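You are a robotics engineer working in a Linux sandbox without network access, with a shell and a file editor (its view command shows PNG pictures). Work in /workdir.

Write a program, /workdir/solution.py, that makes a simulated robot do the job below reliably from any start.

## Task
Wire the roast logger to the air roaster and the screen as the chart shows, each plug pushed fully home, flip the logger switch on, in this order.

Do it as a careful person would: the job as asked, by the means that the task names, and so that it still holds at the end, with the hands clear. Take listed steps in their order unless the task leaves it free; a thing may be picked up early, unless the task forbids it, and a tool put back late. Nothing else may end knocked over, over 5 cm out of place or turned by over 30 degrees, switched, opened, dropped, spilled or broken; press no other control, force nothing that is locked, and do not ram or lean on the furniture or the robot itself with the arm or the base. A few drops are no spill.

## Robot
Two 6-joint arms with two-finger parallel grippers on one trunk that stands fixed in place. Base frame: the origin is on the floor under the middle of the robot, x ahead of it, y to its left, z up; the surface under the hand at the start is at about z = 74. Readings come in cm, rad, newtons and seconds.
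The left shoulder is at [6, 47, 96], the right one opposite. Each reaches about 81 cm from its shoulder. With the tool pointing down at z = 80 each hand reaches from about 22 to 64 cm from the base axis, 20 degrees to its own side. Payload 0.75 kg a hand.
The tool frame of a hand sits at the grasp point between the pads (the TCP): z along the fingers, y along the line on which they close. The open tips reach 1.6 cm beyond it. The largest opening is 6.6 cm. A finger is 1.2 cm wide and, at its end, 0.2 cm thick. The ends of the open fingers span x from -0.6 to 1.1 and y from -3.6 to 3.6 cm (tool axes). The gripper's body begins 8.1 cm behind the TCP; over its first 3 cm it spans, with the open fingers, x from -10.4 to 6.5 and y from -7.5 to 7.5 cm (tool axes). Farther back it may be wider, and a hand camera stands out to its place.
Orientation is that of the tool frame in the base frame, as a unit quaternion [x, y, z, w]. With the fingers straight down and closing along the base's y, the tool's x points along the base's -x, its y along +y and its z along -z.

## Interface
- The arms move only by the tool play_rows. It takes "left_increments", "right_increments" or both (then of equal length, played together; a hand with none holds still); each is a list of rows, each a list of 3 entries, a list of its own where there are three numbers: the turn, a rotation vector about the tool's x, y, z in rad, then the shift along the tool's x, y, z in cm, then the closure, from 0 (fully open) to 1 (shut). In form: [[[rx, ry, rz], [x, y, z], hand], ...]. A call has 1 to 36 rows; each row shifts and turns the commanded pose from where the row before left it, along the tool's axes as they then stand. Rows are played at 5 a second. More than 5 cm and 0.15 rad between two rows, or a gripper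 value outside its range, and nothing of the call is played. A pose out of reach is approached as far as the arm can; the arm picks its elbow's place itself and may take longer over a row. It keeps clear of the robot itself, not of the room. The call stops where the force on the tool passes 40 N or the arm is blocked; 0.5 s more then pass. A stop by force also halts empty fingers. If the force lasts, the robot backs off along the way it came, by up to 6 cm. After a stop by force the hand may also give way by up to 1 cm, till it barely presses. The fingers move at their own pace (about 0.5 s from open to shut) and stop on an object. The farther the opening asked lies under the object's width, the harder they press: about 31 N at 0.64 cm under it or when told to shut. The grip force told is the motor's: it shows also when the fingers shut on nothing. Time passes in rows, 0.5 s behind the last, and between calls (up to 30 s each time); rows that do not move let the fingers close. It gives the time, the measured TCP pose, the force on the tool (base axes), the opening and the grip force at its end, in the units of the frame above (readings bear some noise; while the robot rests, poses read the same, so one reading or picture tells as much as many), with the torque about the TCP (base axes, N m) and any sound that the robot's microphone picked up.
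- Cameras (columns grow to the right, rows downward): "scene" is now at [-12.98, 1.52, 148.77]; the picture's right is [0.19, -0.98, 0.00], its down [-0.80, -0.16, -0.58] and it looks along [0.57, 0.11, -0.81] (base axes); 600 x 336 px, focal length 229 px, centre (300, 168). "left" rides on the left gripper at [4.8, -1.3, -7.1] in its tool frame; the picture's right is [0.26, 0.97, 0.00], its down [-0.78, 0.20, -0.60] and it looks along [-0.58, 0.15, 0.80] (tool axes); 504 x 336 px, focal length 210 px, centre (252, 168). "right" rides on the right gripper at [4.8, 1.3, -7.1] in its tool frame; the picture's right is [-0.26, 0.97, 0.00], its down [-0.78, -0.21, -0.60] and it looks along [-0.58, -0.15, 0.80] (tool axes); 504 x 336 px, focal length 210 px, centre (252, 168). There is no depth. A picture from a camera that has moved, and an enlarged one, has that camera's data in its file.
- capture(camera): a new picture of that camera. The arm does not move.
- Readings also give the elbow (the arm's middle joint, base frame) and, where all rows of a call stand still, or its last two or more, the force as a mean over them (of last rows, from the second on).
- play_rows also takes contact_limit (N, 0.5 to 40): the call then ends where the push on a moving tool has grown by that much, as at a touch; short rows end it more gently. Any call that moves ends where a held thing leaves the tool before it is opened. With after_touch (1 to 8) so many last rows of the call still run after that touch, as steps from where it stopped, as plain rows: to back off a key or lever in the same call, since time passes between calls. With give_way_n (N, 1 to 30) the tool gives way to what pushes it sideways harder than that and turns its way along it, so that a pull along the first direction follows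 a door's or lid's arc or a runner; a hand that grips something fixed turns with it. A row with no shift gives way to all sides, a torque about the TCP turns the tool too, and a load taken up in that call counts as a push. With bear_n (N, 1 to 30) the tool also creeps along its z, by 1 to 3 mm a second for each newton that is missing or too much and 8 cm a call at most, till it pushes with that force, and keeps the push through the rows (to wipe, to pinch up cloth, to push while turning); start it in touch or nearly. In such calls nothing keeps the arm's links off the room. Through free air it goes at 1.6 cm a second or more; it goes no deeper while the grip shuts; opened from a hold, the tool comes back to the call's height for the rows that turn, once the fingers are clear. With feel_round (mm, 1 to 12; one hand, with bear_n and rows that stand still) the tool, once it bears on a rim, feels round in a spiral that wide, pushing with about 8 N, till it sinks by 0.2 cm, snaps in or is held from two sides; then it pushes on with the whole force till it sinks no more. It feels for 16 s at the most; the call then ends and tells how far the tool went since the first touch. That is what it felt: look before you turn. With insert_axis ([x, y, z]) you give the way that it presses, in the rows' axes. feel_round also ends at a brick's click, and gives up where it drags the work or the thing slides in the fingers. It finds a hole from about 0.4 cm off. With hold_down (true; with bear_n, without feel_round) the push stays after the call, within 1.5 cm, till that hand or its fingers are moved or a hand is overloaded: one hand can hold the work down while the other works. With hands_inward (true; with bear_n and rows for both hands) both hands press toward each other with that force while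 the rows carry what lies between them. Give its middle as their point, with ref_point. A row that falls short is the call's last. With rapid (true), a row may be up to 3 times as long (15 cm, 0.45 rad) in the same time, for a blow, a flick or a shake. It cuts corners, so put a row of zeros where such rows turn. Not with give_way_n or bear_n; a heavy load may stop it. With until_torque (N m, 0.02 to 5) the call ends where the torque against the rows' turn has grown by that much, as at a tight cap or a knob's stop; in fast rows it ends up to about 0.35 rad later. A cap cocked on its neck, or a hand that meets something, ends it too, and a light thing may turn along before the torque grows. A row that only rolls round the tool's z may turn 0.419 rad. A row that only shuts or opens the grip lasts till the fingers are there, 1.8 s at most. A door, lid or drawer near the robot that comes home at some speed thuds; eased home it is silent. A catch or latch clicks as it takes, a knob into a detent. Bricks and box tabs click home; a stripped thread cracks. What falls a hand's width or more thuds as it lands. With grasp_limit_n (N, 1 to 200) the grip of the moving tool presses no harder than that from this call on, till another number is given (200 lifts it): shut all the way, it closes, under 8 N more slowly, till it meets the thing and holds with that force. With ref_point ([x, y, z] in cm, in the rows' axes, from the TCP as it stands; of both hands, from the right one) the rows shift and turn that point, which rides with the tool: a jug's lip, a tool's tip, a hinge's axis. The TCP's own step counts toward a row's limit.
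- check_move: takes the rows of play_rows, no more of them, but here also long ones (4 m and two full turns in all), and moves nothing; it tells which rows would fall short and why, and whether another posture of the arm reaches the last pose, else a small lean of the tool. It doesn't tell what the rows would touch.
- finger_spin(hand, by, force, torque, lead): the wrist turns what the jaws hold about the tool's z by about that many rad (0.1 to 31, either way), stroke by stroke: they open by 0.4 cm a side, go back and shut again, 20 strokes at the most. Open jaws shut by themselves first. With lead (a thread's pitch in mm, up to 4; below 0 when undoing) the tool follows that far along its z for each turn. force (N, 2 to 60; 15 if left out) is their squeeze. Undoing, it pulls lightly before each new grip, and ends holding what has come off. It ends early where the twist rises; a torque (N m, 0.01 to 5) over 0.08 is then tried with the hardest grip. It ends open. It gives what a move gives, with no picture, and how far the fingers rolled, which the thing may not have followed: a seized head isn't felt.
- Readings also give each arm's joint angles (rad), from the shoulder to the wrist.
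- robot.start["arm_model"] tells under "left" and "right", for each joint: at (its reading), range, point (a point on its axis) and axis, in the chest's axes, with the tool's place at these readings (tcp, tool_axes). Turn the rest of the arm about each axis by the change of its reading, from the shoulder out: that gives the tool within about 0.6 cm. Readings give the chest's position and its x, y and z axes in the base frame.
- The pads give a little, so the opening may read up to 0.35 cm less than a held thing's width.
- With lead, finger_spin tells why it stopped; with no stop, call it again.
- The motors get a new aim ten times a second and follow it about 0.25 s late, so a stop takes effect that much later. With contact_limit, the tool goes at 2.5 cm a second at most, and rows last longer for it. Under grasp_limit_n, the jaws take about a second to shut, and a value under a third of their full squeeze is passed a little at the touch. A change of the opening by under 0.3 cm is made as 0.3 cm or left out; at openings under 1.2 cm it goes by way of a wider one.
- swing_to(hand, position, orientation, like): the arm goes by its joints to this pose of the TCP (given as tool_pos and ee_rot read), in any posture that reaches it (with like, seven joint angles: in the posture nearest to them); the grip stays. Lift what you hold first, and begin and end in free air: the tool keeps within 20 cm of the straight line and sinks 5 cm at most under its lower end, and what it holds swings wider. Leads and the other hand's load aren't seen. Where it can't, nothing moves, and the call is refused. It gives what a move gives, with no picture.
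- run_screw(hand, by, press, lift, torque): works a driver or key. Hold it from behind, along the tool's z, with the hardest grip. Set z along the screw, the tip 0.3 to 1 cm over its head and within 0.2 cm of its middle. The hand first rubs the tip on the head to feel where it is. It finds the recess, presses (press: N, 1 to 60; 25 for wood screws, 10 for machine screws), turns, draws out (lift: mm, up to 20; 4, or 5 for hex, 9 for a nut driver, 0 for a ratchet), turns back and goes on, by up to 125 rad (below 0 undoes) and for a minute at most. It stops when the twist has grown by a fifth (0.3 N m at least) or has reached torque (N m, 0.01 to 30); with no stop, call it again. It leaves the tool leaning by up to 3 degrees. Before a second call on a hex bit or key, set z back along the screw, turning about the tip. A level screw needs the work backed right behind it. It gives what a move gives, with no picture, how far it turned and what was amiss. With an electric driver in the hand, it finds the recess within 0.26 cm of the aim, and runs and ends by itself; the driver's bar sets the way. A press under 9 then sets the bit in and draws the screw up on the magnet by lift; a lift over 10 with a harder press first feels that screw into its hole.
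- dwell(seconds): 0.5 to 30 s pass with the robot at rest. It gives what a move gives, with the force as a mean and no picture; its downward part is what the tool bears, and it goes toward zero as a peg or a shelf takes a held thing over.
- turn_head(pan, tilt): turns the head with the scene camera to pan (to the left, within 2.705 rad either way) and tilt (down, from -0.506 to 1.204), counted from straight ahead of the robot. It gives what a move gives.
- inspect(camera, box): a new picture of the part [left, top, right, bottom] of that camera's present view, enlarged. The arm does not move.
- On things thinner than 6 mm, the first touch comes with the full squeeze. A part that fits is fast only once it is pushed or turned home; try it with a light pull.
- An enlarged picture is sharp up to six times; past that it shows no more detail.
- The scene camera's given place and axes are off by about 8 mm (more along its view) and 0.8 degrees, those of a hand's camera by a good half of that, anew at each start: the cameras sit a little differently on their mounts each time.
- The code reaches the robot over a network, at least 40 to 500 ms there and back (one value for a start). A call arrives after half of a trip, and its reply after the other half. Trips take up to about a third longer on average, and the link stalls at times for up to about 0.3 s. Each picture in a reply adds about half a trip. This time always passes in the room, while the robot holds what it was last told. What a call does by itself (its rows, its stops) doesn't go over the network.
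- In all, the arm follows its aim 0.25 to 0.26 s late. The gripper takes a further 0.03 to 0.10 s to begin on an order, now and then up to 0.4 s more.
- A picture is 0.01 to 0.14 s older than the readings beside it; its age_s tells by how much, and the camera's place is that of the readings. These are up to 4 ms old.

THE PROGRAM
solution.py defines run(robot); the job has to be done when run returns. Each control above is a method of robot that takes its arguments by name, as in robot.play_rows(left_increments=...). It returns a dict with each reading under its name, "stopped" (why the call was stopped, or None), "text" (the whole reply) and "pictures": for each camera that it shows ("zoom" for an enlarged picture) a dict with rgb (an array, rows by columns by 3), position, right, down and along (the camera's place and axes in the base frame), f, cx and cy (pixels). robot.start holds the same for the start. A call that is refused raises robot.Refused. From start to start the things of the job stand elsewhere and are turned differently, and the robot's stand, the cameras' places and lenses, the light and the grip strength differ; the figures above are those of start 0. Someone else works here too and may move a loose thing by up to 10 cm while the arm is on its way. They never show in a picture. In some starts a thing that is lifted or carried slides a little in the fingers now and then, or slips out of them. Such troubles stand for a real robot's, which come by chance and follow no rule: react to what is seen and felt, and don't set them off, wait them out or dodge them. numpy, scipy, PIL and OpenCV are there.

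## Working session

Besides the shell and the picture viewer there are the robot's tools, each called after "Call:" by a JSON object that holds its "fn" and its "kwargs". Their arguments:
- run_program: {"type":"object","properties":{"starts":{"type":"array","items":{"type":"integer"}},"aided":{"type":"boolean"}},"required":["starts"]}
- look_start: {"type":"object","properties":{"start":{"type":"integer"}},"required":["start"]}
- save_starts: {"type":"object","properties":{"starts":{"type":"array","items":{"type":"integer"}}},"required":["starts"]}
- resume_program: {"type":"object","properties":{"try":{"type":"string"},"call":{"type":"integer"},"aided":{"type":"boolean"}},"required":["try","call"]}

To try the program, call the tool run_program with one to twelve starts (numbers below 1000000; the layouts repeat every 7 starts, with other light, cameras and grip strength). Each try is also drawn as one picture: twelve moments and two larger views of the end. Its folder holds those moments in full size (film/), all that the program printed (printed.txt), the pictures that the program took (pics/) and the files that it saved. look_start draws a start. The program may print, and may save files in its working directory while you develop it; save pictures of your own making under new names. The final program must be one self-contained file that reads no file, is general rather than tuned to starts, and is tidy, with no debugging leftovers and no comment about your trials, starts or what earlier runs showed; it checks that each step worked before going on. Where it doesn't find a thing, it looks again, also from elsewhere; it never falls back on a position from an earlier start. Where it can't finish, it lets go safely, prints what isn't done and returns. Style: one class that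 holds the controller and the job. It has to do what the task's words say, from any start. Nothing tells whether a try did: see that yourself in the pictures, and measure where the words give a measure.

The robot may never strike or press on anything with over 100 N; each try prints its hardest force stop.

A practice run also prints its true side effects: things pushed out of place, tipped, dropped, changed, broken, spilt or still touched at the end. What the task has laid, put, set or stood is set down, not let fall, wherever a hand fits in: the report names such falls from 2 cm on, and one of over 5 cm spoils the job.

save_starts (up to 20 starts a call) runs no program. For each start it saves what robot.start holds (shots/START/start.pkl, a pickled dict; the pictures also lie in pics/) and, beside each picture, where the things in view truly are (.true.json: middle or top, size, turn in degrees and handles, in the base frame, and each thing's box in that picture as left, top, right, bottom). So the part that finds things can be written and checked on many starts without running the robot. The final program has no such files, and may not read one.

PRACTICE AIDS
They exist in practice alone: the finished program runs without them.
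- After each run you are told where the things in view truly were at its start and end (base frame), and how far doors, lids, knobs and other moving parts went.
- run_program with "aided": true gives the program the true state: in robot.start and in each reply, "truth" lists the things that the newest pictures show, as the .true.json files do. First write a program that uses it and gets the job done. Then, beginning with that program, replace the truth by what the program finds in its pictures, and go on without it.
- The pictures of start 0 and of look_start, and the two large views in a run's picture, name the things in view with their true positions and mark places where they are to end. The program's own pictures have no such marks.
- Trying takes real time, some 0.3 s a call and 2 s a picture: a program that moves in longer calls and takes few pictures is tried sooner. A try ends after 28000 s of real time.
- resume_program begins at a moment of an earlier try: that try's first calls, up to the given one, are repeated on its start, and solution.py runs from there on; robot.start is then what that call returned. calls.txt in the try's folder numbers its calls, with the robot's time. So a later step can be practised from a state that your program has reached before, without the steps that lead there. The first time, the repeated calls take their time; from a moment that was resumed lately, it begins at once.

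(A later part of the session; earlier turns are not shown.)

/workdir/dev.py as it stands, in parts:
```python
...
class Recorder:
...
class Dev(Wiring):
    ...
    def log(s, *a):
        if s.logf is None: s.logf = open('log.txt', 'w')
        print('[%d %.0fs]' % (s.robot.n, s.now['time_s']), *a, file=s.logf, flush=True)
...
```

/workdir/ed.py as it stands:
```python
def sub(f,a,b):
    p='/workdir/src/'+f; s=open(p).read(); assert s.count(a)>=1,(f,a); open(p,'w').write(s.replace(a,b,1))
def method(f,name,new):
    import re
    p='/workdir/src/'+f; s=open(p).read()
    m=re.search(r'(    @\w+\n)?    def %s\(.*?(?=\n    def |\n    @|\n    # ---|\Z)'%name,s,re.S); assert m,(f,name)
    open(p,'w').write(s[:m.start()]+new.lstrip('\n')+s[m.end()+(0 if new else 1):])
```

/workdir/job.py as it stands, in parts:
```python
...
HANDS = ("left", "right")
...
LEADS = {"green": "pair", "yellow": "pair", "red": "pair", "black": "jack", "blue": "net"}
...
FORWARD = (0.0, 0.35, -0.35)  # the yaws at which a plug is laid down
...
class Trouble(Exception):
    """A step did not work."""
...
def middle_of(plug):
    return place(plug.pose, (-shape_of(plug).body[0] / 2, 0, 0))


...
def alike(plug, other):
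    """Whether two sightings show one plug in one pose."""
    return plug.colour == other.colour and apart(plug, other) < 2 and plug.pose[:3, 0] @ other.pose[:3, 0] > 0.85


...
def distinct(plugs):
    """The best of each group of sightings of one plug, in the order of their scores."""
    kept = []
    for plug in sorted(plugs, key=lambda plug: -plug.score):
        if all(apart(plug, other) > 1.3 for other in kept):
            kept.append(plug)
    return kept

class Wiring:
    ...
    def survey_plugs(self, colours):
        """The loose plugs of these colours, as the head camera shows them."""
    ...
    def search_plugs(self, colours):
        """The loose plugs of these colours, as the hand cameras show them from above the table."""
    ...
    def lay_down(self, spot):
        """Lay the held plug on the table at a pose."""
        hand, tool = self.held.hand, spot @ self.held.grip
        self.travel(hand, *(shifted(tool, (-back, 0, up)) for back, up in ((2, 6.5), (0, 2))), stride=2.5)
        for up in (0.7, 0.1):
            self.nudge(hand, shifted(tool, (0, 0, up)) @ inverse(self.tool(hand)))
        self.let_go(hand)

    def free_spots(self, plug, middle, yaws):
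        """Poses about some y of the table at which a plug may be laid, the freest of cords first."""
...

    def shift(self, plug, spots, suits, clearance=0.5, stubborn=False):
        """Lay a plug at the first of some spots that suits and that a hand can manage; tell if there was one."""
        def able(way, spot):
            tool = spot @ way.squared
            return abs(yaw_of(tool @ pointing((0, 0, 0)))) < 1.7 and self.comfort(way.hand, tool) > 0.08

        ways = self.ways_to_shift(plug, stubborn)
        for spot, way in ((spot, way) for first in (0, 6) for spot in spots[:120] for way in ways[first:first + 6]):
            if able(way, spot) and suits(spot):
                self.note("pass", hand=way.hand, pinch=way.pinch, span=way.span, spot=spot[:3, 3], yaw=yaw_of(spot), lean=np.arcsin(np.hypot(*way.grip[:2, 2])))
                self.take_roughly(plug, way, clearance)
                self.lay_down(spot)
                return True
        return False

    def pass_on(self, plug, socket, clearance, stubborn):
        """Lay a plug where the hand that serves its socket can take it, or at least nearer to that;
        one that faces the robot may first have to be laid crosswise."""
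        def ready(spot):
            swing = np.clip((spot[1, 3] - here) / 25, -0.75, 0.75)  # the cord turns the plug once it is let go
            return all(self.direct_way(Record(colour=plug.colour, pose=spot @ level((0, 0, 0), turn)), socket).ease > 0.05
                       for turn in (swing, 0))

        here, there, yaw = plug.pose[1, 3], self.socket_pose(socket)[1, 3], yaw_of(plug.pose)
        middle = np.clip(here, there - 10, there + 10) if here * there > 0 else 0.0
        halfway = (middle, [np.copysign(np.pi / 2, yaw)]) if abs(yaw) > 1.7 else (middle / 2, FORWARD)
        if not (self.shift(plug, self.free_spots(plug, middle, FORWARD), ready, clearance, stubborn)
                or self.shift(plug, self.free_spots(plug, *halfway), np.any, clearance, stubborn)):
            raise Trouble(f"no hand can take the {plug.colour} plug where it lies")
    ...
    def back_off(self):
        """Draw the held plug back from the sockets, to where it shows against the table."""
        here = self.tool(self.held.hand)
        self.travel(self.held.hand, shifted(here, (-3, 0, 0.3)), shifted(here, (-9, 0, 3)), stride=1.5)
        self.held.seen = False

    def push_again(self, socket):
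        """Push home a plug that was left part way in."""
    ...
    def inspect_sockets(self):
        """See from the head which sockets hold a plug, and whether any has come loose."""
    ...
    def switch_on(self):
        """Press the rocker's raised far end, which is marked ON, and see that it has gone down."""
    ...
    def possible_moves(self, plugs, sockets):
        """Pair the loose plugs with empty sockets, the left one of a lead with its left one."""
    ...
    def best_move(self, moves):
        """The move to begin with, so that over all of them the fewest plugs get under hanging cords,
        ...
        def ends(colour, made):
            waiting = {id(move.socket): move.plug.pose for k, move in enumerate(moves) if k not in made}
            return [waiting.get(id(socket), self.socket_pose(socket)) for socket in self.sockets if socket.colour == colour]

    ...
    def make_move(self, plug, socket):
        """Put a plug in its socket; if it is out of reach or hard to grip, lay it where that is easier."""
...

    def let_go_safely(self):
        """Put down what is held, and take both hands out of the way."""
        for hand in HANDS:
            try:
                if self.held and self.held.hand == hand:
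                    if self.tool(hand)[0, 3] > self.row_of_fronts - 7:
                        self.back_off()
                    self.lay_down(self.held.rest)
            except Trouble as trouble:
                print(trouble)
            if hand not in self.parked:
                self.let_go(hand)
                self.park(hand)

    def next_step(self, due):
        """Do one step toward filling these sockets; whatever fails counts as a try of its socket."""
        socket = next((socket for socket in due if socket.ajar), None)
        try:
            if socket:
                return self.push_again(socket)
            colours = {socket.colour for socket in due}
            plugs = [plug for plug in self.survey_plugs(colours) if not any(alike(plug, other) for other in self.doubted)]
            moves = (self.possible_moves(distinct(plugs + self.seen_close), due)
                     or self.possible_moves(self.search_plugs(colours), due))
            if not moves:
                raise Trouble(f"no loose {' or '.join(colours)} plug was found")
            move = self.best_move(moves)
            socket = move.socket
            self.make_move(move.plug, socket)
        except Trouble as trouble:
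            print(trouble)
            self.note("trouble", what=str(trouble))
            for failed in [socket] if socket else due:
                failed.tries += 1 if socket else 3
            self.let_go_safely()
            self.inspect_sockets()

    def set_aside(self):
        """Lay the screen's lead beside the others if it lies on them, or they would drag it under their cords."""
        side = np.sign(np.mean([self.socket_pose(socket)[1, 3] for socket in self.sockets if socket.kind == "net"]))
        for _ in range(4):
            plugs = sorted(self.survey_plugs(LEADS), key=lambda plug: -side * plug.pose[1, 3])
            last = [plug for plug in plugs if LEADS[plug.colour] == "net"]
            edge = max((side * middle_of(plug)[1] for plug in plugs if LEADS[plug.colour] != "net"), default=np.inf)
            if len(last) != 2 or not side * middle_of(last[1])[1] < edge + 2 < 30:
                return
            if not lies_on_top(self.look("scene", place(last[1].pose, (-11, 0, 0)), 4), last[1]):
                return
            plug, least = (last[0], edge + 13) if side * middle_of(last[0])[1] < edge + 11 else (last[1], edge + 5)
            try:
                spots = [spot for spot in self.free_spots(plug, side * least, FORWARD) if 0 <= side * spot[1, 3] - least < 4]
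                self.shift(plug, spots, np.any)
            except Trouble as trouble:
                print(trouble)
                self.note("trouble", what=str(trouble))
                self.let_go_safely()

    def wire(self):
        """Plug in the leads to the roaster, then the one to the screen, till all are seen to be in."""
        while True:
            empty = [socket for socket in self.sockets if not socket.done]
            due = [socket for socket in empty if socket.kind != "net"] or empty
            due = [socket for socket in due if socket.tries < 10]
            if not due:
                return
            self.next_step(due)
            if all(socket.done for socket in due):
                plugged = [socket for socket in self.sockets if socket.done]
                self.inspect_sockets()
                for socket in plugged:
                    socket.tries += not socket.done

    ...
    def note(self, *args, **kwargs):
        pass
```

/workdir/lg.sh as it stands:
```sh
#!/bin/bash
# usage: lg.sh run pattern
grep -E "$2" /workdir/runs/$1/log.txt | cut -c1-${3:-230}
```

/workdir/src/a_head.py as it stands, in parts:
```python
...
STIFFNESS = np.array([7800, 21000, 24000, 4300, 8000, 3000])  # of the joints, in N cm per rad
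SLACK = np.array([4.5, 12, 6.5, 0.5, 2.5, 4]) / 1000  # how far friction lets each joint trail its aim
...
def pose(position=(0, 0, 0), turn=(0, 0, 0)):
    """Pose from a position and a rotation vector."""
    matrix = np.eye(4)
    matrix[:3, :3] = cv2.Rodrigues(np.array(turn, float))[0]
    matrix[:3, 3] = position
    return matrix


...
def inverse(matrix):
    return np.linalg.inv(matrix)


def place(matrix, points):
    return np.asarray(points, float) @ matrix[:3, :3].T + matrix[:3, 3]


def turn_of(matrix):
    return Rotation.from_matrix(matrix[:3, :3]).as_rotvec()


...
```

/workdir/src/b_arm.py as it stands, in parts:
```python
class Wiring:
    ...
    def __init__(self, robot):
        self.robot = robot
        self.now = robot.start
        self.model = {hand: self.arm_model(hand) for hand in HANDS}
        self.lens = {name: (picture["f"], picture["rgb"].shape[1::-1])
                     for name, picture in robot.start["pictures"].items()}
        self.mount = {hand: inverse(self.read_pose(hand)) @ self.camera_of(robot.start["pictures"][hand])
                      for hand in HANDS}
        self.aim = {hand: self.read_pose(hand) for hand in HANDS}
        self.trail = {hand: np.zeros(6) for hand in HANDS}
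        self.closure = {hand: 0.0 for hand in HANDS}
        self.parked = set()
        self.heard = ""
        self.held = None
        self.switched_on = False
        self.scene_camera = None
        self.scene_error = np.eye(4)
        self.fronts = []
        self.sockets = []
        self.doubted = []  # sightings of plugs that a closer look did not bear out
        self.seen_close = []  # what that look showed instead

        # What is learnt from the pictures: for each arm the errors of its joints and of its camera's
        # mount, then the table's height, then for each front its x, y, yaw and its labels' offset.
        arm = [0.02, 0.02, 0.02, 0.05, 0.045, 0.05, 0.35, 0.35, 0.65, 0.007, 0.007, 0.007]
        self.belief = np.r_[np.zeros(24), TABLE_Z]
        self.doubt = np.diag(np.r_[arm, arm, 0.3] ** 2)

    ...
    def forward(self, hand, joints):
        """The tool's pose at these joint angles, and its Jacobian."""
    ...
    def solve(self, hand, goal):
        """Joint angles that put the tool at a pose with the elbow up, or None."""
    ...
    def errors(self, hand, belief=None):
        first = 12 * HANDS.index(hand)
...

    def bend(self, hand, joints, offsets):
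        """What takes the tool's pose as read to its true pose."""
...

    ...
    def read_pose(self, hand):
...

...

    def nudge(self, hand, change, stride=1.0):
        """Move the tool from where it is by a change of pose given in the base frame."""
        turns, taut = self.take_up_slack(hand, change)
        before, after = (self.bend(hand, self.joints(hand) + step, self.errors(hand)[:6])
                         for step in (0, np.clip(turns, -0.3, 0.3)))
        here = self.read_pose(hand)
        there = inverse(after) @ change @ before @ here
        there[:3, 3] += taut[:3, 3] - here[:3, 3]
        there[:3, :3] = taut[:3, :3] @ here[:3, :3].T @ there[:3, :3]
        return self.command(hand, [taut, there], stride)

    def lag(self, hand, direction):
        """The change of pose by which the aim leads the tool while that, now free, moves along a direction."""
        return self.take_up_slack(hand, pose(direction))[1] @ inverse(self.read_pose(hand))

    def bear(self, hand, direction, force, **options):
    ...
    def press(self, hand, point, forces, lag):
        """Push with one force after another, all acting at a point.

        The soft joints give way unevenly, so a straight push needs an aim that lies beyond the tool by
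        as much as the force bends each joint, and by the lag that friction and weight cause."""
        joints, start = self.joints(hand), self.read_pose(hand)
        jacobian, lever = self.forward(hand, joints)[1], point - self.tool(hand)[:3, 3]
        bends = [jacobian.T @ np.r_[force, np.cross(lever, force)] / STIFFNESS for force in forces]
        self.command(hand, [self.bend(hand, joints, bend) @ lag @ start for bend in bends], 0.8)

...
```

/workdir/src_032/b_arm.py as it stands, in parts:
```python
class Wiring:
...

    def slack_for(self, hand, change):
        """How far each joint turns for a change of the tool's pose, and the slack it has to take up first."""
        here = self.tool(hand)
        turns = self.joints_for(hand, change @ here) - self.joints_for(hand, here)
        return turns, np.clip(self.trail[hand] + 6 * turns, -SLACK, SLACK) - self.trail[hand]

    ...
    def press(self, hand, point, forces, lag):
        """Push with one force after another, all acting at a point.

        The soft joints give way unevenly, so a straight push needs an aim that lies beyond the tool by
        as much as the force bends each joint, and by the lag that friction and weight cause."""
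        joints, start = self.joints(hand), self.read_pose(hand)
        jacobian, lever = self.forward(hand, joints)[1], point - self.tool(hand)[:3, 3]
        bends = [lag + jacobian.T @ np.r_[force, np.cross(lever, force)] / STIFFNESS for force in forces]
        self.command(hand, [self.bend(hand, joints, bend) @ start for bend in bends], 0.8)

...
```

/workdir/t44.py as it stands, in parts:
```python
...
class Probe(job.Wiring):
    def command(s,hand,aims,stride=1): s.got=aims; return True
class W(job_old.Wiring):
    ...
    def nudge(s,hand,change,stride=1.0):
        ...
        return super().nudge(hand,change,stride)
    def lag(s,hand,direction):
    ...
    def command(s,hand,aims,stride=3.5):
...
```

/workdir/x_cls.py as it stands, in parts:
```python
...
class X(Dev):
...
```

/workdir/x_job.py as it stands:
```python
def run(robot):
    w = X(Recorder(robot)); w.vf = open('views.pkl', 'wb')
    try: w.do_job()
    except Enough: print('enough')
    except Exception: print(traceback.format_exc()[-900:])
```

```bash
cd /workdir && cp src_032/a_head.py src_032/b_arm.py src/ && cat > /tmp/e.py <<'E'
from ed import *
method('b_arm.py','slack_for','''    def taut_aim(self, hand, change):
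        """The aim at which the joints have taken up their slack, and begin to follow a small change of pose."""
        joints = self.joints(hand)
        tool, jacobian = self.forward(hand, joints + self.errors(hand)[:6])
        turns = np.linalg.lstsq(jacobian, np.r_[place(change, tool[:3, 3]) - tool[:3, 3], turn_of(change)], rcond=None)[0]
        slack = np.clip(self.trail[hand] + 6 * turns, -SLACK, SLACK) - self.trail[hand]
        return self.bend(hand, joints, slack) @ self.aim[hand]
''')
method('b_arm.py','nudge','''    def nudge(self, hand, change, stride=1.0):
        """Move the tool from where it is by a change of pose given in the base frame.

        Each joint's aim turns as far as the joint has to, except near a straight wrist, where that is ill defined."""
        here, taut = self.tool(hand), self.taut_aim(hand, change)
        aim, before, after = joints = [self.solve(hand, tool) for tool in (taut, here, change @ here)]
        if all(angles is not None and angles[4] > 0.27 for angles in joints):
            change = self.bend(hand, aim, after - before)
        return self.command(hand, [taut, change @ taut], stride)
''')
method('b_arm.py','lag','''    def lag(self, hand, direction):
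        """The change of pose by which the aim leads the tool while that, now free, moves along a direction."""
        return self.taut_aim(hand, pose(direction)) @ inverse(self.read_pose(hand))
''')
sub('b_arm.py','''        bends = [lag + jacobian.T @ np.r_[force, np.cross(lever, force)] / STIFFNESS for force in forces]
        self.command(hand, [self.bend(hand, joints, bend) @ start for bend in bends], 0.8)''','''        bends = [jacobian.T @ np.r_[force, np.cross(lever, force)] / STIFFNESS for force in forces]
        self.command(hand, [self.bend(hand, joints, bend) @ lag @ start for bend in bends], 0.8)''')
E
python3 /tmp/e.py && ./build.sh x_cls.py x_job.py && (python3 t44.py 032_start53 > /tmp/a.txt 2>&1 & python3 t44.py 032_start54 > /tmp/b.txt 2>&1; wait; grep -A5 nudge /tmp/a.txt /tmp/b.txt -h)
```

```text
nudge 122 [0.002 0.013 0.601] [0.    0.001 0.03 ]
[[  7.602   0.386   0.531   0.07  227.   ]
 [  0.66    0.032   0.187   0.161 225.   ]
 [  0.38    0.019   1.64    0.201 217.   ]
 [  0.226   0.005   1.22    0.909  93.   ]
 [  0.19    0.009   1.485   0.211 259.   ]
--
nudge 104 [0.    0.004 0.228] [0.    0.    0.005]
[[  0.688   0.011   1.415   1.129 452.   ]
 [  0.233   0.005   1.278   0.848 352.   ]
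 [  0.049   0.001   0.515   0.888 318.   ]
 [  0.042   0.001   1.017   0.695 194.   ]
 [  0.033   0.002   1.07    0.325 285.   ]
```

```bash
cd /workdir && cat > /tmp/e.py <<'E'
from ed import *
sub('b_arm.py','''        self.robot = robot
''','''        self.robot = robot
        self.faults = (Trouble, robot.Refused, ValueError, IndexError, cv2.error)  # the last three from poor pictures
''')
method('h_job.py','let_go_safely','''    def attempt(self, step, *arguments):
        """Run a step and tell if it worked; if not, say why."""
        try:
            step(*arguments)
        except self.faults as fault:
            print(fault)
            self.note("trouble", what=repr(fault))
            return False
        return True

    def put_down(self, hand):
        if self.held and self.held.hand == hand:
            if self.tool(hand)[0, 3] > self.row_of_fronts - 7:
                self.back_off()
            self.lay_down(self.held.rest)

    def let_go_safely(self):
        """Put down what is held, and take both hands out of the way."""
        for hand, step in product(HANDS, (self.put_down, self.let_go, self.park)):
            if hand not in self.parked:
                self.attempt(step, hand)
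''')
method('h_job.py','next_step','''    def next_move(self, due):
        """Fill one of these sockets, or come nearer to that."""
        self.serving = next((socket for socket in due if socket.ajar), None)
        if self.serving:
            return self.push_again(self.serving)
        colours = {socket.colour for socket in due}
        plugs = [plug for plug in self.survey_plugs(colours) if not any(alike(plug, other) for other in self.doubted)]
        moves = (self.possible_moves(distinct(plugs + self.seen_close), due)
                 or self.possible_moves(self.search_plugs(colours), due))
        if not moves:
            raise Trouble(f"no loose {' or '.join(colours)} plug was found")
        move = self.best_move(moves)
        self.serving = move.socket
        self.make_move(move.plug, move.socket)
''')
sub('b_arm.py','''        self.held = None
''','''        self.held = None
        self.serving = None  # the socket for which the present move is made
''')
sub('h_job.py','''            try:
                spots = [spot for spot in self.free_spots(plug, side * least, FORWARD) if 0 <= side * spot[1, 3] - least < 4]
                self.shift(plug, spots, np.any)
            except Trouble as trouble:
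                print(trouble)
                self.note("trouble", what=str(trouble))
                self.let_go_safely()
''','''            spots = [spot for spot in self.free_spots(plug, side * least, FORWARD) if 0 <= side * spot[1, 3] - least < 4]
            if not self.attempt(self.shift, plug, spots):
                self.let_go_safely()
''')
sub('h_job.py','''            self.next_step(due)
            if all(socket.done for socket in due):
                plugged = [socket for socket in self.sockets if socket.done]
                self.inspect_sockets()
''','''            if not self.attempt(self.next_move, due):
                for socket in [self.serving] if self.serving else due:
                    socket.tries += 1 if self.serving else 3
                self.let_go_safely()
                self.attempt(self.inspect_sockets)
            if all(socket.done for socket in due):
                plugged = [socket for socket in self.sockets if socket.done]
                self.inspect_sockets()
''')
method('h_job.py','do_job','''    def work(self):
        self.survey()
        if not self.attempt(self.set_aside):
            self.let_go_safely()
        self.wire()
        if all(socket.done for socket in self.sockets):
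            self.switch_on()

    def do_job(self):
        if not self.attempt(self.work):
            self.let_go_safely()
        for colour in LEADS:
            if sum(socket.done for socket in self.sockets if socket.colour == colour) < 2:
                print(f"Not done: the {colour} lead is not plugged in at both ends.")
        print("All leads are in and the logger is on." if self.switched_on else "Not done: the logger is not on.")
''')
sub('e_take.py','def shift(self, plug, spots, suits, clearance','def shift(self, plug, spots, suits=lambda spot: True, clearance')
sub('e_take.py','self.free_spots(plug, *halfway), np.any, clearance, stubborn)','self.free_spots(plug, *halfway), clearance=clearance, stubborn=stubborn)')
E
python3 /tmp/e.py; cat > x_mix.py <<'E'
class M(X):
    def pair(s, colour, side):
        ps = sorted(s.survey_plugs([colour]), key=lambda p: side * p.pose[1, 3]); assert len(ps) == 2, (colour, len(ps)); return ps
    def put(s, plug, x, y, yaw):
        spots = [p for p in s.free_spots(plug, y, [yaw]) if abs(p[1, 3] - y) < 1.6 and abs(p[0, 3] - x) < 3.1]
        spots += [p for p in s.free_spots(plug, y, [yaw]) if abs(p[1, 3] - y) < 1.6]
        if not s.attempt(s.shift, plug, spots): s.let_go_safely()
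    def mix(s):
        rng = np.random.default_rng(int(s.robot.start['pictures']['scene']['rgb'].astype(int).sum()))
        for outer, inner, side in (('green', 'red', 1), ('blue', 'black', -1)):
            a = s.pair(inner, side); b = s.pair(outer, side); y = lambda p: side * middle_of(p)[1]
            if y(b[0]) < y(a[1]): continue
            top = rng.random() < 0.5; x = rng.uniform(38, 48); yaw = rng.uniform(-0.35, 0.35)
            goal = (y(a[0]) + y(a[1])) / 2 + rng.uniform(-0.5, 1.5) if top else y(a[1]) + 4
            s.log('mix', outer, 'on top' if top else 'under', round(x, 1), round(yaw, 2))
            if y(b[0]) > goal + 1.5:
                s.put(b[0], x, side * goal, yaw); s.put(s.pair(outer, side)[1], x - side * 10 * np.sin(yaw), side * (goal + 10), yaw)
            if not top:
                a = s.pair(inner, side); s.put(a[1], rng.uniform(44, 48), side * (goal + 4.5), rng.uniform(-0.2, 0.2))
                a = s.pair(inner, side); s.put(a[0], rng.uniform(44, 48), side * (goal - 5.5), rng.uniform(-0.2, 0.2))
    def survey(s):
        X.survey(s)
        try: s.mix()
        except AssertionError as e: print('mix', e)
        s.let_go_safely(); s.log('mixed'); print('mixed at', s.robot.n); s.troubles = 0; s.doubted = []; s.seen_close = []
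def run(robot):
    w = M(Recorder(robot)); w.vf = open('views.pkl', 'wb')
    try: w.do_job()
    except Enough: print('enough')
    except Exception: print(traceback.format_exc()[-900:])
E
./build.sh x_cls.py x_mix.py && rm -rf src_033 && cp -r src src_033 && sed -n 60,135p src/h_job.py | grep -n "attempt\|serving" | head -20; python3 -m pyflakes job.py 2>&1 | head
```

```text
9:    def attempt(self, step, *arguments):
29:                self.attempt(step, hand)
33:        self.serving = next((socket for socket in due if socket.ajar), None)
34:        if self.serving:
35:            return self.push_again(self.serving)
43:        self.serving = move.socket
59:            if not self.attempt(self.shift, plug, spots):
70:            if not self.attempt(self.next_move, due):
71:                for socket in [self.serving] if self.serving else due:
72:                    socket.tries += 1 if self.serving else 3
74:                self.attempt(self.inspect_sockets)
python3.13: No module named pyflakes
```

Call:
{"fn": "run_program", "kwargs": {"starts": [61,62,63,65,66,67,68,70]}}

```text
start 61: the program ran to its end; ended at 1172 s after 634 calls; force stops 0; side effects: none; picture: runs/033_start61/film.png
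truly, at the start (base frame, cm): green lead middle [31.4, 44.5, 74.3]; green plug middle [47.1, 45.1, 74.6], turned -106.0 degrees; green plug middle [44.3, 35.5, 74.6], turned -106.0 degrees; yellow lead middle [30.3, 7.8, 74.4]; yellow plug middle [46.3, 7.5, 74.6], turned -109.0 degrees; yellow plug middle [42.4, -1.7, 74.6], turned -111.0 degrees; red lead middle [29.0, 16.5, 74.3]; red plug middle [42.9, 24.2, 74.6], turned -78.0 degrees; red plug middle [44.3, 14.2, 74.6], turned -87.0 degrees; black lead middle [32.8, -21.6, 74.3]; black plug middle [39.6, -11.4, 74.7], turned -57.0 degrees; black plug middle [44.9, -19.8, 74.7], turned -57.0 degrees; blue lead middle [37.2, -35.4, 74.3]; blue plug middle [49.5, -30.9, 74.7], turned -92.0 degrees; blue plug middle [49.1, -40.9, 74.7], turned -92.0 degrees; logger switch middle [58.0, -12.3, 82.6], turned to 8.0 degrees (shut 8.0, open -8.0)
truly, at the end (base frame, cm): green lead middle [41.4, 15.3, 76.2]; green plug middle [52.6, 34.0, 78.2], turned -90.0 degrees; green plug middle [52.5, -3.5, 78.2], turned -89.0 degrees; yellow lead middle [41.5, 10.3, 75.9]; yellow plug middle [52.5, 29.0, 78.2], turned -90.0 degrees; yellow plug middle [52.5, -8.5, 78.2], turned -90.0 degrees; red lead middle [38.6, 13.0, 75.5]; red plug middle [52.5, 24.0, 78.2], turned -91.0 degrees; red plug middle [52.5, 1.6, 78.2], turned -92.0 degrees; black lead middle [41.7, 12.9, 76.4]; black plug middle [52.6, 19.0, 78.2], turned -90.0 degrees; black plug middle [52.6, 6.5, 78.2], turned -91.0 degrees; blue lead middle [41.2, -22.0, 76.0]; blue plug middle [52.6, -13.5, 78.2], turned -90.0 degrees; blue plug middle [52.6, -30.6, 78.2], turned -89.0 degrees; logger switch middle [58.0, -12.3, 82.6], turned to -8.0 degrees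 (shut 8.0, open -8.0)
truly, parts that move: logger switch turns from 8 (shut) to -8 (open) degrees: 8 at the start, -8 to 8 on the way, -8 at the end
mixed at 181
All leads are in and the logger is on.

start 62: the program ran to its end; ended at 1377 s after 630 calls; force stops 0; side effects: none; picture: runs/033_start62/film.png
truly, at the start (base frame, cm): green lead middle [29.8, 39.5, 74.3]; green plug middle [45.5, 40.6, 74.6], turned -104.0 degrees; green plug middle [43.0, 30.9, 74.6], turned -104.0 degrees; yellow lead middle [28.5, 3.1, 74.3]; yellow plug middle [43.7, 6.8, 74.6], turned -95.0 degrees; yellow plug middle [42.8, -3.1, 74.6], turned -95.0 degrees; red lead middle [31.6, 23.6, 74.3]; red plug middle [47.2, 22.3, 74.6], turned -113.0 degrees; red plug middle [43.3, 13.1, 74.6], turned -113.0 degrees; black lead middle [35.7, -15.7, 74.3]; black plug middle [45.8, -8.7, 74.7], turned -79.0 degrees; black plug middle [47.6, -18.6, 74.7], turned -79.0 degrees; blue lead middle [26.1, -21.1, 74.4]; blue plug middle [36.5, -13.2, 74.7], turned -75.0 degrees; blue plug middle [39.0, -22.9, 74.7], turned -75.0 degrees; logger switch middle [58.0, -12.3, 82.6], turned to 8.0 degrees (shut 8.0, open -8.0)
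truly, at the end (base frame, cm): green lead middle [41.4, 15.3, 76.0]; green plug middle [52.6, 34.0, 78.2], turned -90.0 degrees; green plug middle [52.5, -3.5, 78.2], turned -90.0 degrees; yellow lead middle [41.5, 10.2, 76.0]; yellow plug middle [52.5, 29.0, 78.2], turned -90.0 degrees; yellow plug middle [52.5, -8.5, 78.2], turned -90.0 degrees; red lead middle [40.1, 10.4, 75.4]; red plug middle [52.5, 24.0, 78.2], turned -92.0 degrees; red plug middle [52.5, 1.5, 78.2], turned -89.0 degrees; black lead middle [38.1, 5.9, 75.7]; black plug middle [38.3, -2.7, 74.7], turned -169.0 degrees; black plug middle [52.6, 6.5, 78.2], turned -91.0 degrees; blue lead middle [28.2, -26.7, 74.3]; blue plug middle [40.6, -23.6, 74.7], turned -92.0 degrees; blue plug middle [39.9, -31.6, 74.7], turned -97.0 degrees; logger switch middle [58.0, -12.3, 82.6], turned to 8.0 degrees (shut 8.0, open -8.0)
truly, parts that move: logger switch turns from 8 (shut) to -8 (open) degrees: 8 at the start, 8 to 8 on the way, 8 at the end
mixed at 98
Not done: the black lead is not plugged in at both ends.
Not done: the blue lead is not plugged in at both ends.
Not done: the logger is not on.

start 63: the program ran to its end; ended at 1051 s after 601 calls; force stops 0; side effects: none; picture: runs/033_start63/film.png
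truly, at the start (base frame, cm): green lead middle [28.8, 42.0, 74.3]; green plug middle [43.9, 37.7, 74.6], turned -124.0 degrees; green plug middle [38.3, 29.5, 74.6], turned -124.0 degrees; yellow lead middle [33.4, 1.8, 74.3]; yellow plug middle [47.8, 8.1, 74.6], turned -85.0 degrees; yellow plug middle [48.7, -1.9, 74.6], turned -85.0 degrees; red lead middle [33.2, 22.8, 74.3]; red plug middle [49.0, 28.0, 74.6], turned -105.0 degrees; red plug middle [46.4, 18.3, 74.6], turned -105.0 degrees; black lead middle [30.0, -14.2, 74.3]; black plug middle [37.9, -4.8, 74.7], turned -64.0 degrees; black plug middle [42.2, -13.8, 74.7], turned -64.0 degrees; blue lead middle [34.3, -31.0, 74.3]; blue plug middle [47.2, -30.0, 74.7], turned -108.0 degrees; blue plug middle [44.1, -39.5, 74.7], turned -108.0 degrees; logger switch middle [58.0, -12.3, 82.6], turned to 8.0 degrees (shut 8.0, open -8.0)
truly, at the end (base frame, cm): green lead middle [41.4, 15.3, 76.1]; green plug middle [52.6, 34.0, 78.2], turned -90.0 degrees; green plug middle [52.5, -3.5, 78.2], turned -90.0 degrees; yellow lead middle [41.6, 10.3, 75.9]; yellow plug middle [52.5, 29.0, 78.2], turned -92.0 degrees; yellow plug middle [52.5, -8.5, 78.2], turned -90.0 degrees; red lead middle [39.0, 10.8, 75.5]; red plug middle [52.6, 24.0, 78.2], turned -90.0 degrees; red plug middle [52.5, 1.5, 78.2], turned -90.0 degrees; black lead middle [41.7, 13.0, 76.4]; black plug middle [52.6, 19.0, 78.2], turned -90.0 degrees; black plug middle [52.6, 6.5, 78.2], turned -91.0 degrees; blue lead middle [41.2, -22.2, 76.0]; blue plug middle [52.6, -13.5, 78.2], turned -89.0 degrees; blue plug middle [52.6, -30.5, 78.2], turned -90.0 degrees; logger switch middle [58.0, -12.3, 82.6], turned to -8.0 degrees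 (shut 8.0, open -8.0)
truly, parts that move: logger switch turns from 8 (shut) to -8 (open) degrees: 8 at the start, -8 to 8 on the way, -8 at the end
mixed at 141
All leads are in and the logger is on.

start 65: the program ran to its end; ended at 1133 s after 632 calls; force stops 0; side effects: none; picture: runs/033_start65/film.png
truly, at the start (base frame, cm): green lead middle [30.2, 33.6, 74.3]; green plug middle [42.4, 43.5, 74.6], turned -70.0 degrees; green plug middle [45.9, 34.1, 74.6], turned -70.0 degrees; yellow lead middle [33.3, 1.0, 74.3]; yellow plug middle [46.9, 8.9, 74.6], turned -78.0 degrees; yellow plug middle [48.9, -0.9, 74.6], turned -78.0 degrees; red lead middle [33.7, 19.4, 74.3]; red plug middle [48.1, 25.5, 74.6], turned -86.0 degrees; red plug middle [48.9, 15.6, 74.6], turned -86.0 degrees; black lead middle [35.2, -10.2, 74.3]; black plug middle [46.4, -5.4, 74.7], turned -91.0 degrees; black plug middle [46.2, -15.4, 74.7], turned -91.0 degrees; blue lead middle [33.3, -26.5, 74.3]; blue plug middle [45.7, -22.6, 74.7], turned -95.0 degrees; blue plug middle [44.8, -32.6, 74.7], turned -95.0 degrees; logger switch middle [58.0, -12.3, 82.6], turned to 8.0 degrees (shut 8.0, open -8.0)
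truly, at the end (base frame, cm): green lead middle [41.4, 15.5, 76.2]; green plug middle [52.5, 34.0, 78.2], turned -90.0 degrees; green plug middle [52.5, -3.5, 78.2], turned -90.0 degrees; yellow lead middle [41.6, 10.3, 75.9]; yellow plug middle [52.5, 29.1, 78.2], turned -92.0 degrees; yellow plug middle [52.5, -8.5, 78.2], turned -90.0 degrees; red lead middle [38.7, 12.9, 75.5]; red plug middle [52.5, 24.0, 78.2], turned -90.0 degrees; red plug middle [52.5, 1.5, 78.2], turned -91.0 degrees; black lead middle [41.7, 12.8, 76.4]; black plug middle [52.6, 19.0, 78.2], turned -90.0 degrees; black plug middle [52.6, 6.5, 78.2], turned -90.0 degrees; blue lead middle [41.2, -21.9, 76.0]; blue plug middle [52.6, -13.5, 78.2], turned -89.0 degrees; blue plug middle [52.6, -30.5, 78.2], turned -90.0 degrees; logger switch middle [58.0, -12.3, 82.6], turned to -8.0 degrees (shut 8.0, open -8.0)
truly, parts that move: logger switch turns from 8 (shut) to -8 (open) degrees: 8 at the start, -8 to 8 on the way, -8 at the end
mixed at 223
All leads are in and the logger is on.

start 66: the program ran to its end; ended at 1197 s after 658 calls; force stops 0; side effects: none; picture: runs/033_start66/film.png
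truly, at the start (base frame, cm): green lead middle [29.5, 33.6, 74.3]; green plug middle [44.4, 38.6, 74.6], turned -90.0 degrees; green plug middle [44.4, 28.6, 74.6], turned -90.0 degrees; yellow lead middle [30.1, 6.2, 74.4]; yellow plug middle [45.8, 7.4, 74.6], turned -101.0 degrees; yellow plug middle [43.1, -2.3, 74.6], turned -107.0 degrees; red lead middle [34.0, 17.2, 74.4]; red plug middle [49.1, 22.9, 74.6], turned -87.0 degrees; red plug middle [48.5, 13.2, 74.6], turned -91.0 degrees; black lead middle [34.2, -8.7, 74.3]; black plug middle [46.4, -8.6, 74.7], turned -114.0 degrees; black plug middle [42.4, -17.8, 74.7], turned -114.0 degrees; blue lead middle [34.7, -26.4, 74.3]; blue plug middle [47.5, -28.9, 74.7], turned -124.0 degrees; blue plug middle [41.9, -37.2, 74.7], turned -124.0 degrees; logger switch middle [58.0, -12.3, 82.6], turned to 8.0 degrees (shut 8.0, open -8.0)
truly, at the end (base frame, cm): green lead middle [41.5, 15.4, 76.1]; green plug middle [52.5, 34.0, 78.2], turned -90.0 degrees; green plug middle [52.5, -3.6, 78.2], turned -89.0 degrees; yellow lead middle [41.5, 10.2, 76.1]; yellow plug middle [52.5, 29.0, 78.2], turned -91.0 degrees; yellow plug middle [52.5, -8.5, 78.2], turned -89.0 degrees; red lead middle [38.7, 12.7, 75.5]; red plug middle [52.5, 24.0, 78.2], turned -90.0 degrees; red plug middle [52.5, 1.5, 78.2], turned -91.0 degrees; black lead middle [41.7, 12.8, 76.3]; black plug middle [52.6, 19.0, 78.2], turned -90.0 degrees; black plug middle [52.6, 6.5, 78.2], turned -90.0 degrees; blue lead middle [41.2, -22.0, 76.0]; blue plug middle [52.6, -13.6, 78.2], turned -88.0 degrees; blue plug middle [52.6, -30.5, 78.2], turned -90.0 degrees; logger switch middle [58.0, -12.3, 82.6], turned to -8.0 degrees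 (shut 8.0, open -8.0)
truly, parts that move: logger switch turns from 8 (shut) to -8 (open) degrees: 8 at the start, -8 to 8 on the way, -8 at the end
mixed at 223
All leads are in and the logger is on.

start 67: the program ran to its end; ended at 1092 s after 620 calls; force stops 0; side effects: none; picture: runs/033_start67/film.png
truly, at the start (base frame, cm): green lead middle [33.3, 39.9, 74.3]; green plug middle [48.7, 42.9, 74.6], turned -98.0 degrees; green plug middle [47.4, 32.9, 74.6], turned -98.0 degrees; yellow lead middle [31.3, -1.8, 74.3]; yellow plug middle [43.8, 7.8, 74.6], turned -71.0 degrees; yellow plug middle [47.0, -1.7, 74.6], turned -71.0 degrees; red lead middle [32.6, 22.1, 74.3]; red plug middle [47.8, 26.0, 74.6], turned -94.0 degrees; red plug middle [47.1, 16.0, 74.6], turned -94.0 degrees; black lead middle [36.2, -11.7, 74.5]; black plug middle [47.3, -7.1, 74.7], turned -91.0 degrees; black plug middle [47.4, -17.0, 74.7], turned -93.0 degrees; blue lead middle [34.3, -16.8, 74.3]; blue plug middle [46.7, -13.6, 74.7], turned -97.0 degrees; blue plug middle [45.6, -23.6, 74.7], turned -96.0 degrees; logger switch middle [58.0, -12.3, 82.6], turned to 8.0 degrees (shut 8.0, open -8.0)
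truly, at the end (base frame, cm): green lead middle [41.5, 15.4, 76.0]; green plug middle [52.5, 34.0, 78.2], turned -90.0 degrees; green plug middle [52.5, -3.5, 78.2], turned -90.0 degrees; yellow lead middle [42.1, 10.6, 75.9]; yellow plug middle [52.5, 29.0, 78.2], turned -90.0 degrees; yellow plug middle [52.5, -8.5, 78.2], turned -91.0 degrees; red lead middle [38.8, 13.9, 75.4]; red plug middle [52.5, 24.0, 78.2], turned -90.0 degrees; red plug middle [52.5, 1.5, 78.2], turned -90.0 degrees; black lead middle [41.7, 13.2, 76.2]; black plug middle [52.6, 19.0, 78.2], turned -90.0 degrees; black plug middle [52.6, 6.5, 78.1], turned -90.0 degrees; blue lead middle [41.2, -22.0, 76.1]; blue plug middle [52.6, -13.5, 78.2], turned -90.0 degrees; blue plug middle [52.6, -30.5, 78.2], turned -91.0 degrees; logger switch middle [58.0, -12.3, 82.6], turned to -8.0 degrees (shut 8.0, open -8.0)
truly, parts that move: logger switch turns from 8 (shut) to -8 (open) degrees: 8 at the start, -8 to 8 on the way, -8 at the end
mixed at 98
the right hand was stopped: stopped in row 6 (right hand): the arm was blocked (hand on something outside); the commanded pose is now the measured one
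the fingers did not close on the black plug alone
the fingers did not close on the black plug alone
All leads are in and the logger is on.

start 68: the program ran to its end; ended at 1217 s after 654 calls; force stops 0; side effects: none; picture: runs/033_start68/film.png
truly, at the start (base frame, cm): green lead middle [31.4, 44.5, 74.3]; green plug middle [47.1, 45.1, 74.6], turned -106.0 degrees; green plug middle [44.3, 35.5, 74.6], turned -106.0 degrees; yellow lead middle [30.3, 7.8, 74.4]; yellow plug middle [46.3, 7.5, 74.6], turned -109.0 degrees; yellow plug middle [42.4, -1.7, 74.6], turned -111.0 degrees; red lead middle [29.0, 16.5, 74.3]; red plug middle [42.9, 24.2, 74.6], turned -78.0 degrees; red plug middle [44.3, 14.2, 74.6], turned -87.0 degrees; black lead middle [32.8, -21.6, 74.3]; black plug middle [39.6, -11.4, 74.7], turned -57.0 degrees; black plug middle [44.9, -19.8, 74.7], turned -57.0 degrees; blue lead middle [37.2, -35.4, 74.3]; blue plug middle [49.5, -30.9, 74.7], turned -92.0 degrees; blue plug middle [49.1, -40.9, 74.7], turned -92.0 degrees; logger switch middle [58.0, -12.3, 82.6], turned to 8.0 degrees (shut 8.0, open -8.0)
truly, at the end (base frame, cm): green lead middle [41.4, 15.1, 76.1]; green plug middle [52.6, 34.0, 78.2], turned -90.0 degrees; green plug middle [52.5, -3.5, 78.2], turned -89.0 degrees; yellow lead middle [41.6, 10.1, 75.9]; yellow plug middle [52.5, 29.0, 78.2], turned -90.0 degrees; yellow plug middle [52.5, -8.6, 78.2], turned -88.0 degrees; red lead middle [38.7, 12.9, 75.5]; red plug middle [52.5, 24.0, 78.2], turned -91.0 degrees; red plug middle [52.5, 1.4, 78.2], turned -89.0 degrees; black lead middle [41.6, 13.0, 76.4]; black plug middle [52.6, 19.0, 78.2], turned -90.0 degrees;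 black plug middle [52.4, 6.5, 78.2], turned -91.0 degrees; blue lead middle [41.2, -22.1, 76.1]; blue plug middle [52.6, -13.6, 78.2], turned -88.0 degrees; blue plug middle [52.6, -30.5, 78.2], turned -90.0 degrees; logger switch middle [58.0, -12.3, 82.6], turned to -8.0 degrees (shut 8.0, open -8.0)
truly, parts that move: logger switch turns from 8 (shut) to -8 (open) degrees: 8 at the start, -8 to 8 on the way, -8 at the end
mixed at 181
the blue plug sits askew in the fingers
All leads are in and the logger is on.

start 70: the program ran to its end; ended at 1302 s after 696 calls; force stops 0; side effects: none; picture: runs/033_start70/film.png
truly, at the start (base frame, cm): green lead middle [28.8, 42.0, 74.3]; green plug middle [43.9, 37.7, 74.6], turned -124.0 degrees; green plug middle [38.3, 29.5, 74.6], turned -124.0 degrees; yellow lead middle [33.4, 1.8, 74.3]; yellow plug middle [47.8, 8.1, 74.6], turned -85.0 degrees; yellow plug middle [48.7, -1.9, 74.6], turned -85.0 degrees; red lead middle [33.2, 22.8, 74.3]; red plug middle [49.0, 28.0, 74.6], turned -105.0 degrees; red plug middle [46.4, 18.4, 74.6], turned -105.0 degrees; black lead middle [30.0, -14.2, 74.3]; black plug middle [37.9, -4.8, 74.7], turned -64.0 degrees; black plug middle [42.2, -13.8, 74.7], turned -64.0 degrees; blue lead middle [34.3, -31.0, 74.3]; blue plug middle [47.3, -29.9, 74.7], turned -108.0 degrees; blue plug middle [44.1, -39.5, 74.7], turned -108.0 degrees; logger switch middle [58.0, -12.3, 82.6], turned to 8.0 degrees (shut 8.0, open -8.0)
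truly, at the end (base frame, cm): green lead middle [41.5, 15.5, 76.1]; green plug middle [52.5, 34.0, 78.2], turned -90.0 degrees; green plug middle [52.5, -3.5, 78.2], turned -89.0 degrees; yellow lead middle [41.6, 10.3, 75.9]; yellow plug middle [52.5, 29.1, 78.2], turned -92.0 degrees; yellow plug middle [52.5, -8.5, 78.2], turned -90.0 degrees; red lead middle [39.0, 11.1, 75.5]; red plug middle [52.5, 24.1, 78.2], turned -91.0 degrees; red plug middle [52.5, 1.5, 78.2], turned -91.0 degrees; black lead middle [41.7, 13.0, 76.4]; black plug middle [52.6, 19.0, 78.2], turned -90.0 degrees; black plug middle [52.6, 6.5, 78.2], turned -91.0 degrees; blue lead middle [41.2, -22.1, 76.0]; blue plug middle [52.6, -13.5, 78.2], turned -90.0 degrees; blue plug middle [52.6, -30.5, 78.2], turned -90.0 degrees; logger switch middle [58.0, -12.3, 82.6], turned to -8.0 degrees (shut 8.0, open -8.0)
truly, parts that move: logger switch turns from 8 (shut) to -8 (open) degrees: 8 at the start, -8 to 8 on the way, -8 at the end
mixed at 141
All leads are in and the logger is on.
```

```bash
cd /workdir; ./lg.sh 033_start62 'move|pass|trouble|mix' 140 | cut -c1-140 | grep -n "" | sed -n '1,200p' | grep -i 'black\|pass\|mix' | tail -32; echo; ./lg.sh 033_start68 'move|inspect.*black|trouble' 140 | cut -c1-140 | grep -i 'black\|trouble'
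```

```text
1:[53 69s] mix green on top 46.8 0.15
2:[55 69s] pass hand=left pinch=False span=2.5 spot=[44.527 18.913 74.833] yaw=0.145 lean=0.2
3:[76 108s] pass hand=left pinch=False span=2.5 spot=[45.527 28.913 74.833] yaw=0.145 lean=0.2
4:[98 145s] mixed
5:[103 145s] pass hand=right pinch=False span=1.6 spot=[ 41.527 -31.702  74.883] yaw=0.0 lean=0.2
6:[124 186s] pass hand=right pinch=False span=1.6 spot=[ 42.527 -23.703  74.883] yaw=0.0 lean=0.419
8:[147 225s] pass hand=left pinch=False span=2.5 spot=[40.527  2.    74.833] yaw=0.35 lean=0.2
14:[346 679s] move colour=black p=[47.758 -8.621 74.852] yaw=0.175 to=18.836 hand=left ease=-0.098 lean=0.549 roll=-0.4
15:[347 679s] pass hand=right pinch=False span=1.4 spot=[37.527 -4.    74.883] yaw=0.0 lean=0.419
16:[366 719s] move colour=black p=[37.946 -3.294 74.887] yaw=0.559 to=18.836 hand=left ease=-0.098 lean=0.549 roll=-0.4
17:[367 719s] pass hand=right pinch=False span=1.4 spot=[41.527 -9.    74.883] yaw=-0.35 lean=0.419
18:[386 785s] move colour=black p=[41.945 -8.856 74.87 ] yaw=-0.001 to=18.836 hand=left ease=-0.098 lean=0.549 roll=-0.4
19:[387 785s] pass hand=right pinch=False span=1.4 spot=[37.527 -4.    74.883] yaw=0.0 lean=0.419
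20:[406 824s] move colour=black p=[37.938 -3.129 74.884] yaw=0.548 to=18.836 hand=left ease=-0.03 lean=0.289 roll=0.0
21:[407 824s] pass hand=right pinch=False span=1.4 spot=[41.527 -9.    74.883] yaw=-0.35 lean=0.419
22:[426 891s] move colour=black p=[42.166 -8.805 74.898] yaw=-0.027 to=18.836 hand=left ease=-0.092 lean=0.659 roll=0.0
23:[427 891s] pass hand=right pinch=False span=1.4 spot=[37.527 -4.    74.883] yaw=0.0 lean=0.419
24:[446 929s] move colour=black p=[37.977 -3.376 74.894] yaw=0.549 to=18.836 hand=left ease=-0.098 lean=0.549 roll=-0.4
25:[447 929s] pass hand=right pinch=False span=1.4 spot=[41.527 -9.    74.883] yaw=-0.35 lean=0.419
26:[466 995s] move colour=black p=[42.118 -8.607 74.899] yaw=-0.001 to=18.836 hand=left ease=-0.098 lean=0.549 roll=-0.4
27:[467 995s] pass hand=right pinch=False span=1.4 spot=[37.527 -4.    74.883] yaw=0.0 lean=0.419
28:[486 1033s] move colour=black p=[37.952 -3.368 74.902] yaw=0.539 to=18.836 hand=left ease=-0.06 lean=0.289 roll=0.0
29:[487 1033s] pass hand=right pinch=False span=1.4 spot=[41.527 -9.    74.883] yaw=-0.35 lean=0.419
30:[506 1099s] move colour=black p=[41.973 -8.873 74.938] yaw=-0.055 to=18.836 hand=left ease=-0.059 lean=0.659 roll=0.0
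31:[507 1099s] pass hand=right pinch=False span=1.4 spot=[37.527 -4.    74.883] yaw=0.0 lean=0.419
33:[558 1203s] move colour=black p=[37.966 -2.922 74.887] yaw=0.645 to=18.836 hand=left ease=-0.098 lean=0.549 roll=-0.4
34:[559 1203s] pass hand=right pinch=False span=1.4 spot=[41.527 -9.    74.883] yaw=-0.35 lean=0.419
35:[578 1270s] move colour=black p=[41.916 -8.932 74.933] yaw=-0.047 to=18.836 hand=left ease=-0.071 lean=0.659 roll=0.0
36:[579 1270s] pass hand=right pinch=False span=1.4 spot=[38.527 -5.    74.883] yaw=0.0 lean=0.419
37:[598 1307s] move colour=black p=[ 49.358 -18.366  74.873] yaw=0.042 to=6.328 hand=right ease=0.103 lean=0.419 roll=0.7

[437 775s] move colour=black p=[ 41.476 -10.871  74.904] yaw=0.564 to=18.782 hand=left ease=-0.085 lean=0.549 roll=-0.4
[457 813s] move colour=black p=[37.722 -0.828 74.854] yaw=0.422 to=18.782 hand=left ease=0.142 lean=0.419 roll=0.0
[490 882s] move colour=black p=[ 40.273 -14.091  74.86 ] yaw=-1.302 to=6.256 hand=right ease=0.097 lean=0.419 roll=0.7
[546 1022s] inspect colour=black like=0.32124633 share=0.98 gap=-0.011
[547 1022s] inspect colour=black like=0.18890323 share=0.12 gap=0.271
[562 1043s] trouble what=Trouble('the blue plug sits askew in the fingers')
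[571 1061s] inspect colour=black like=0.30833113 share=0.98 gap=-0.01
[572 1061s] inspect colour=black like=0.1892579 share=0.12 gap=0.265
[642 1196s] inspect colour=black like=0.31233382 share=0.98 gap=-0.01
[643 1196s] inspect colour=black like=0.17507747 share=0.16 gap=0.217
```

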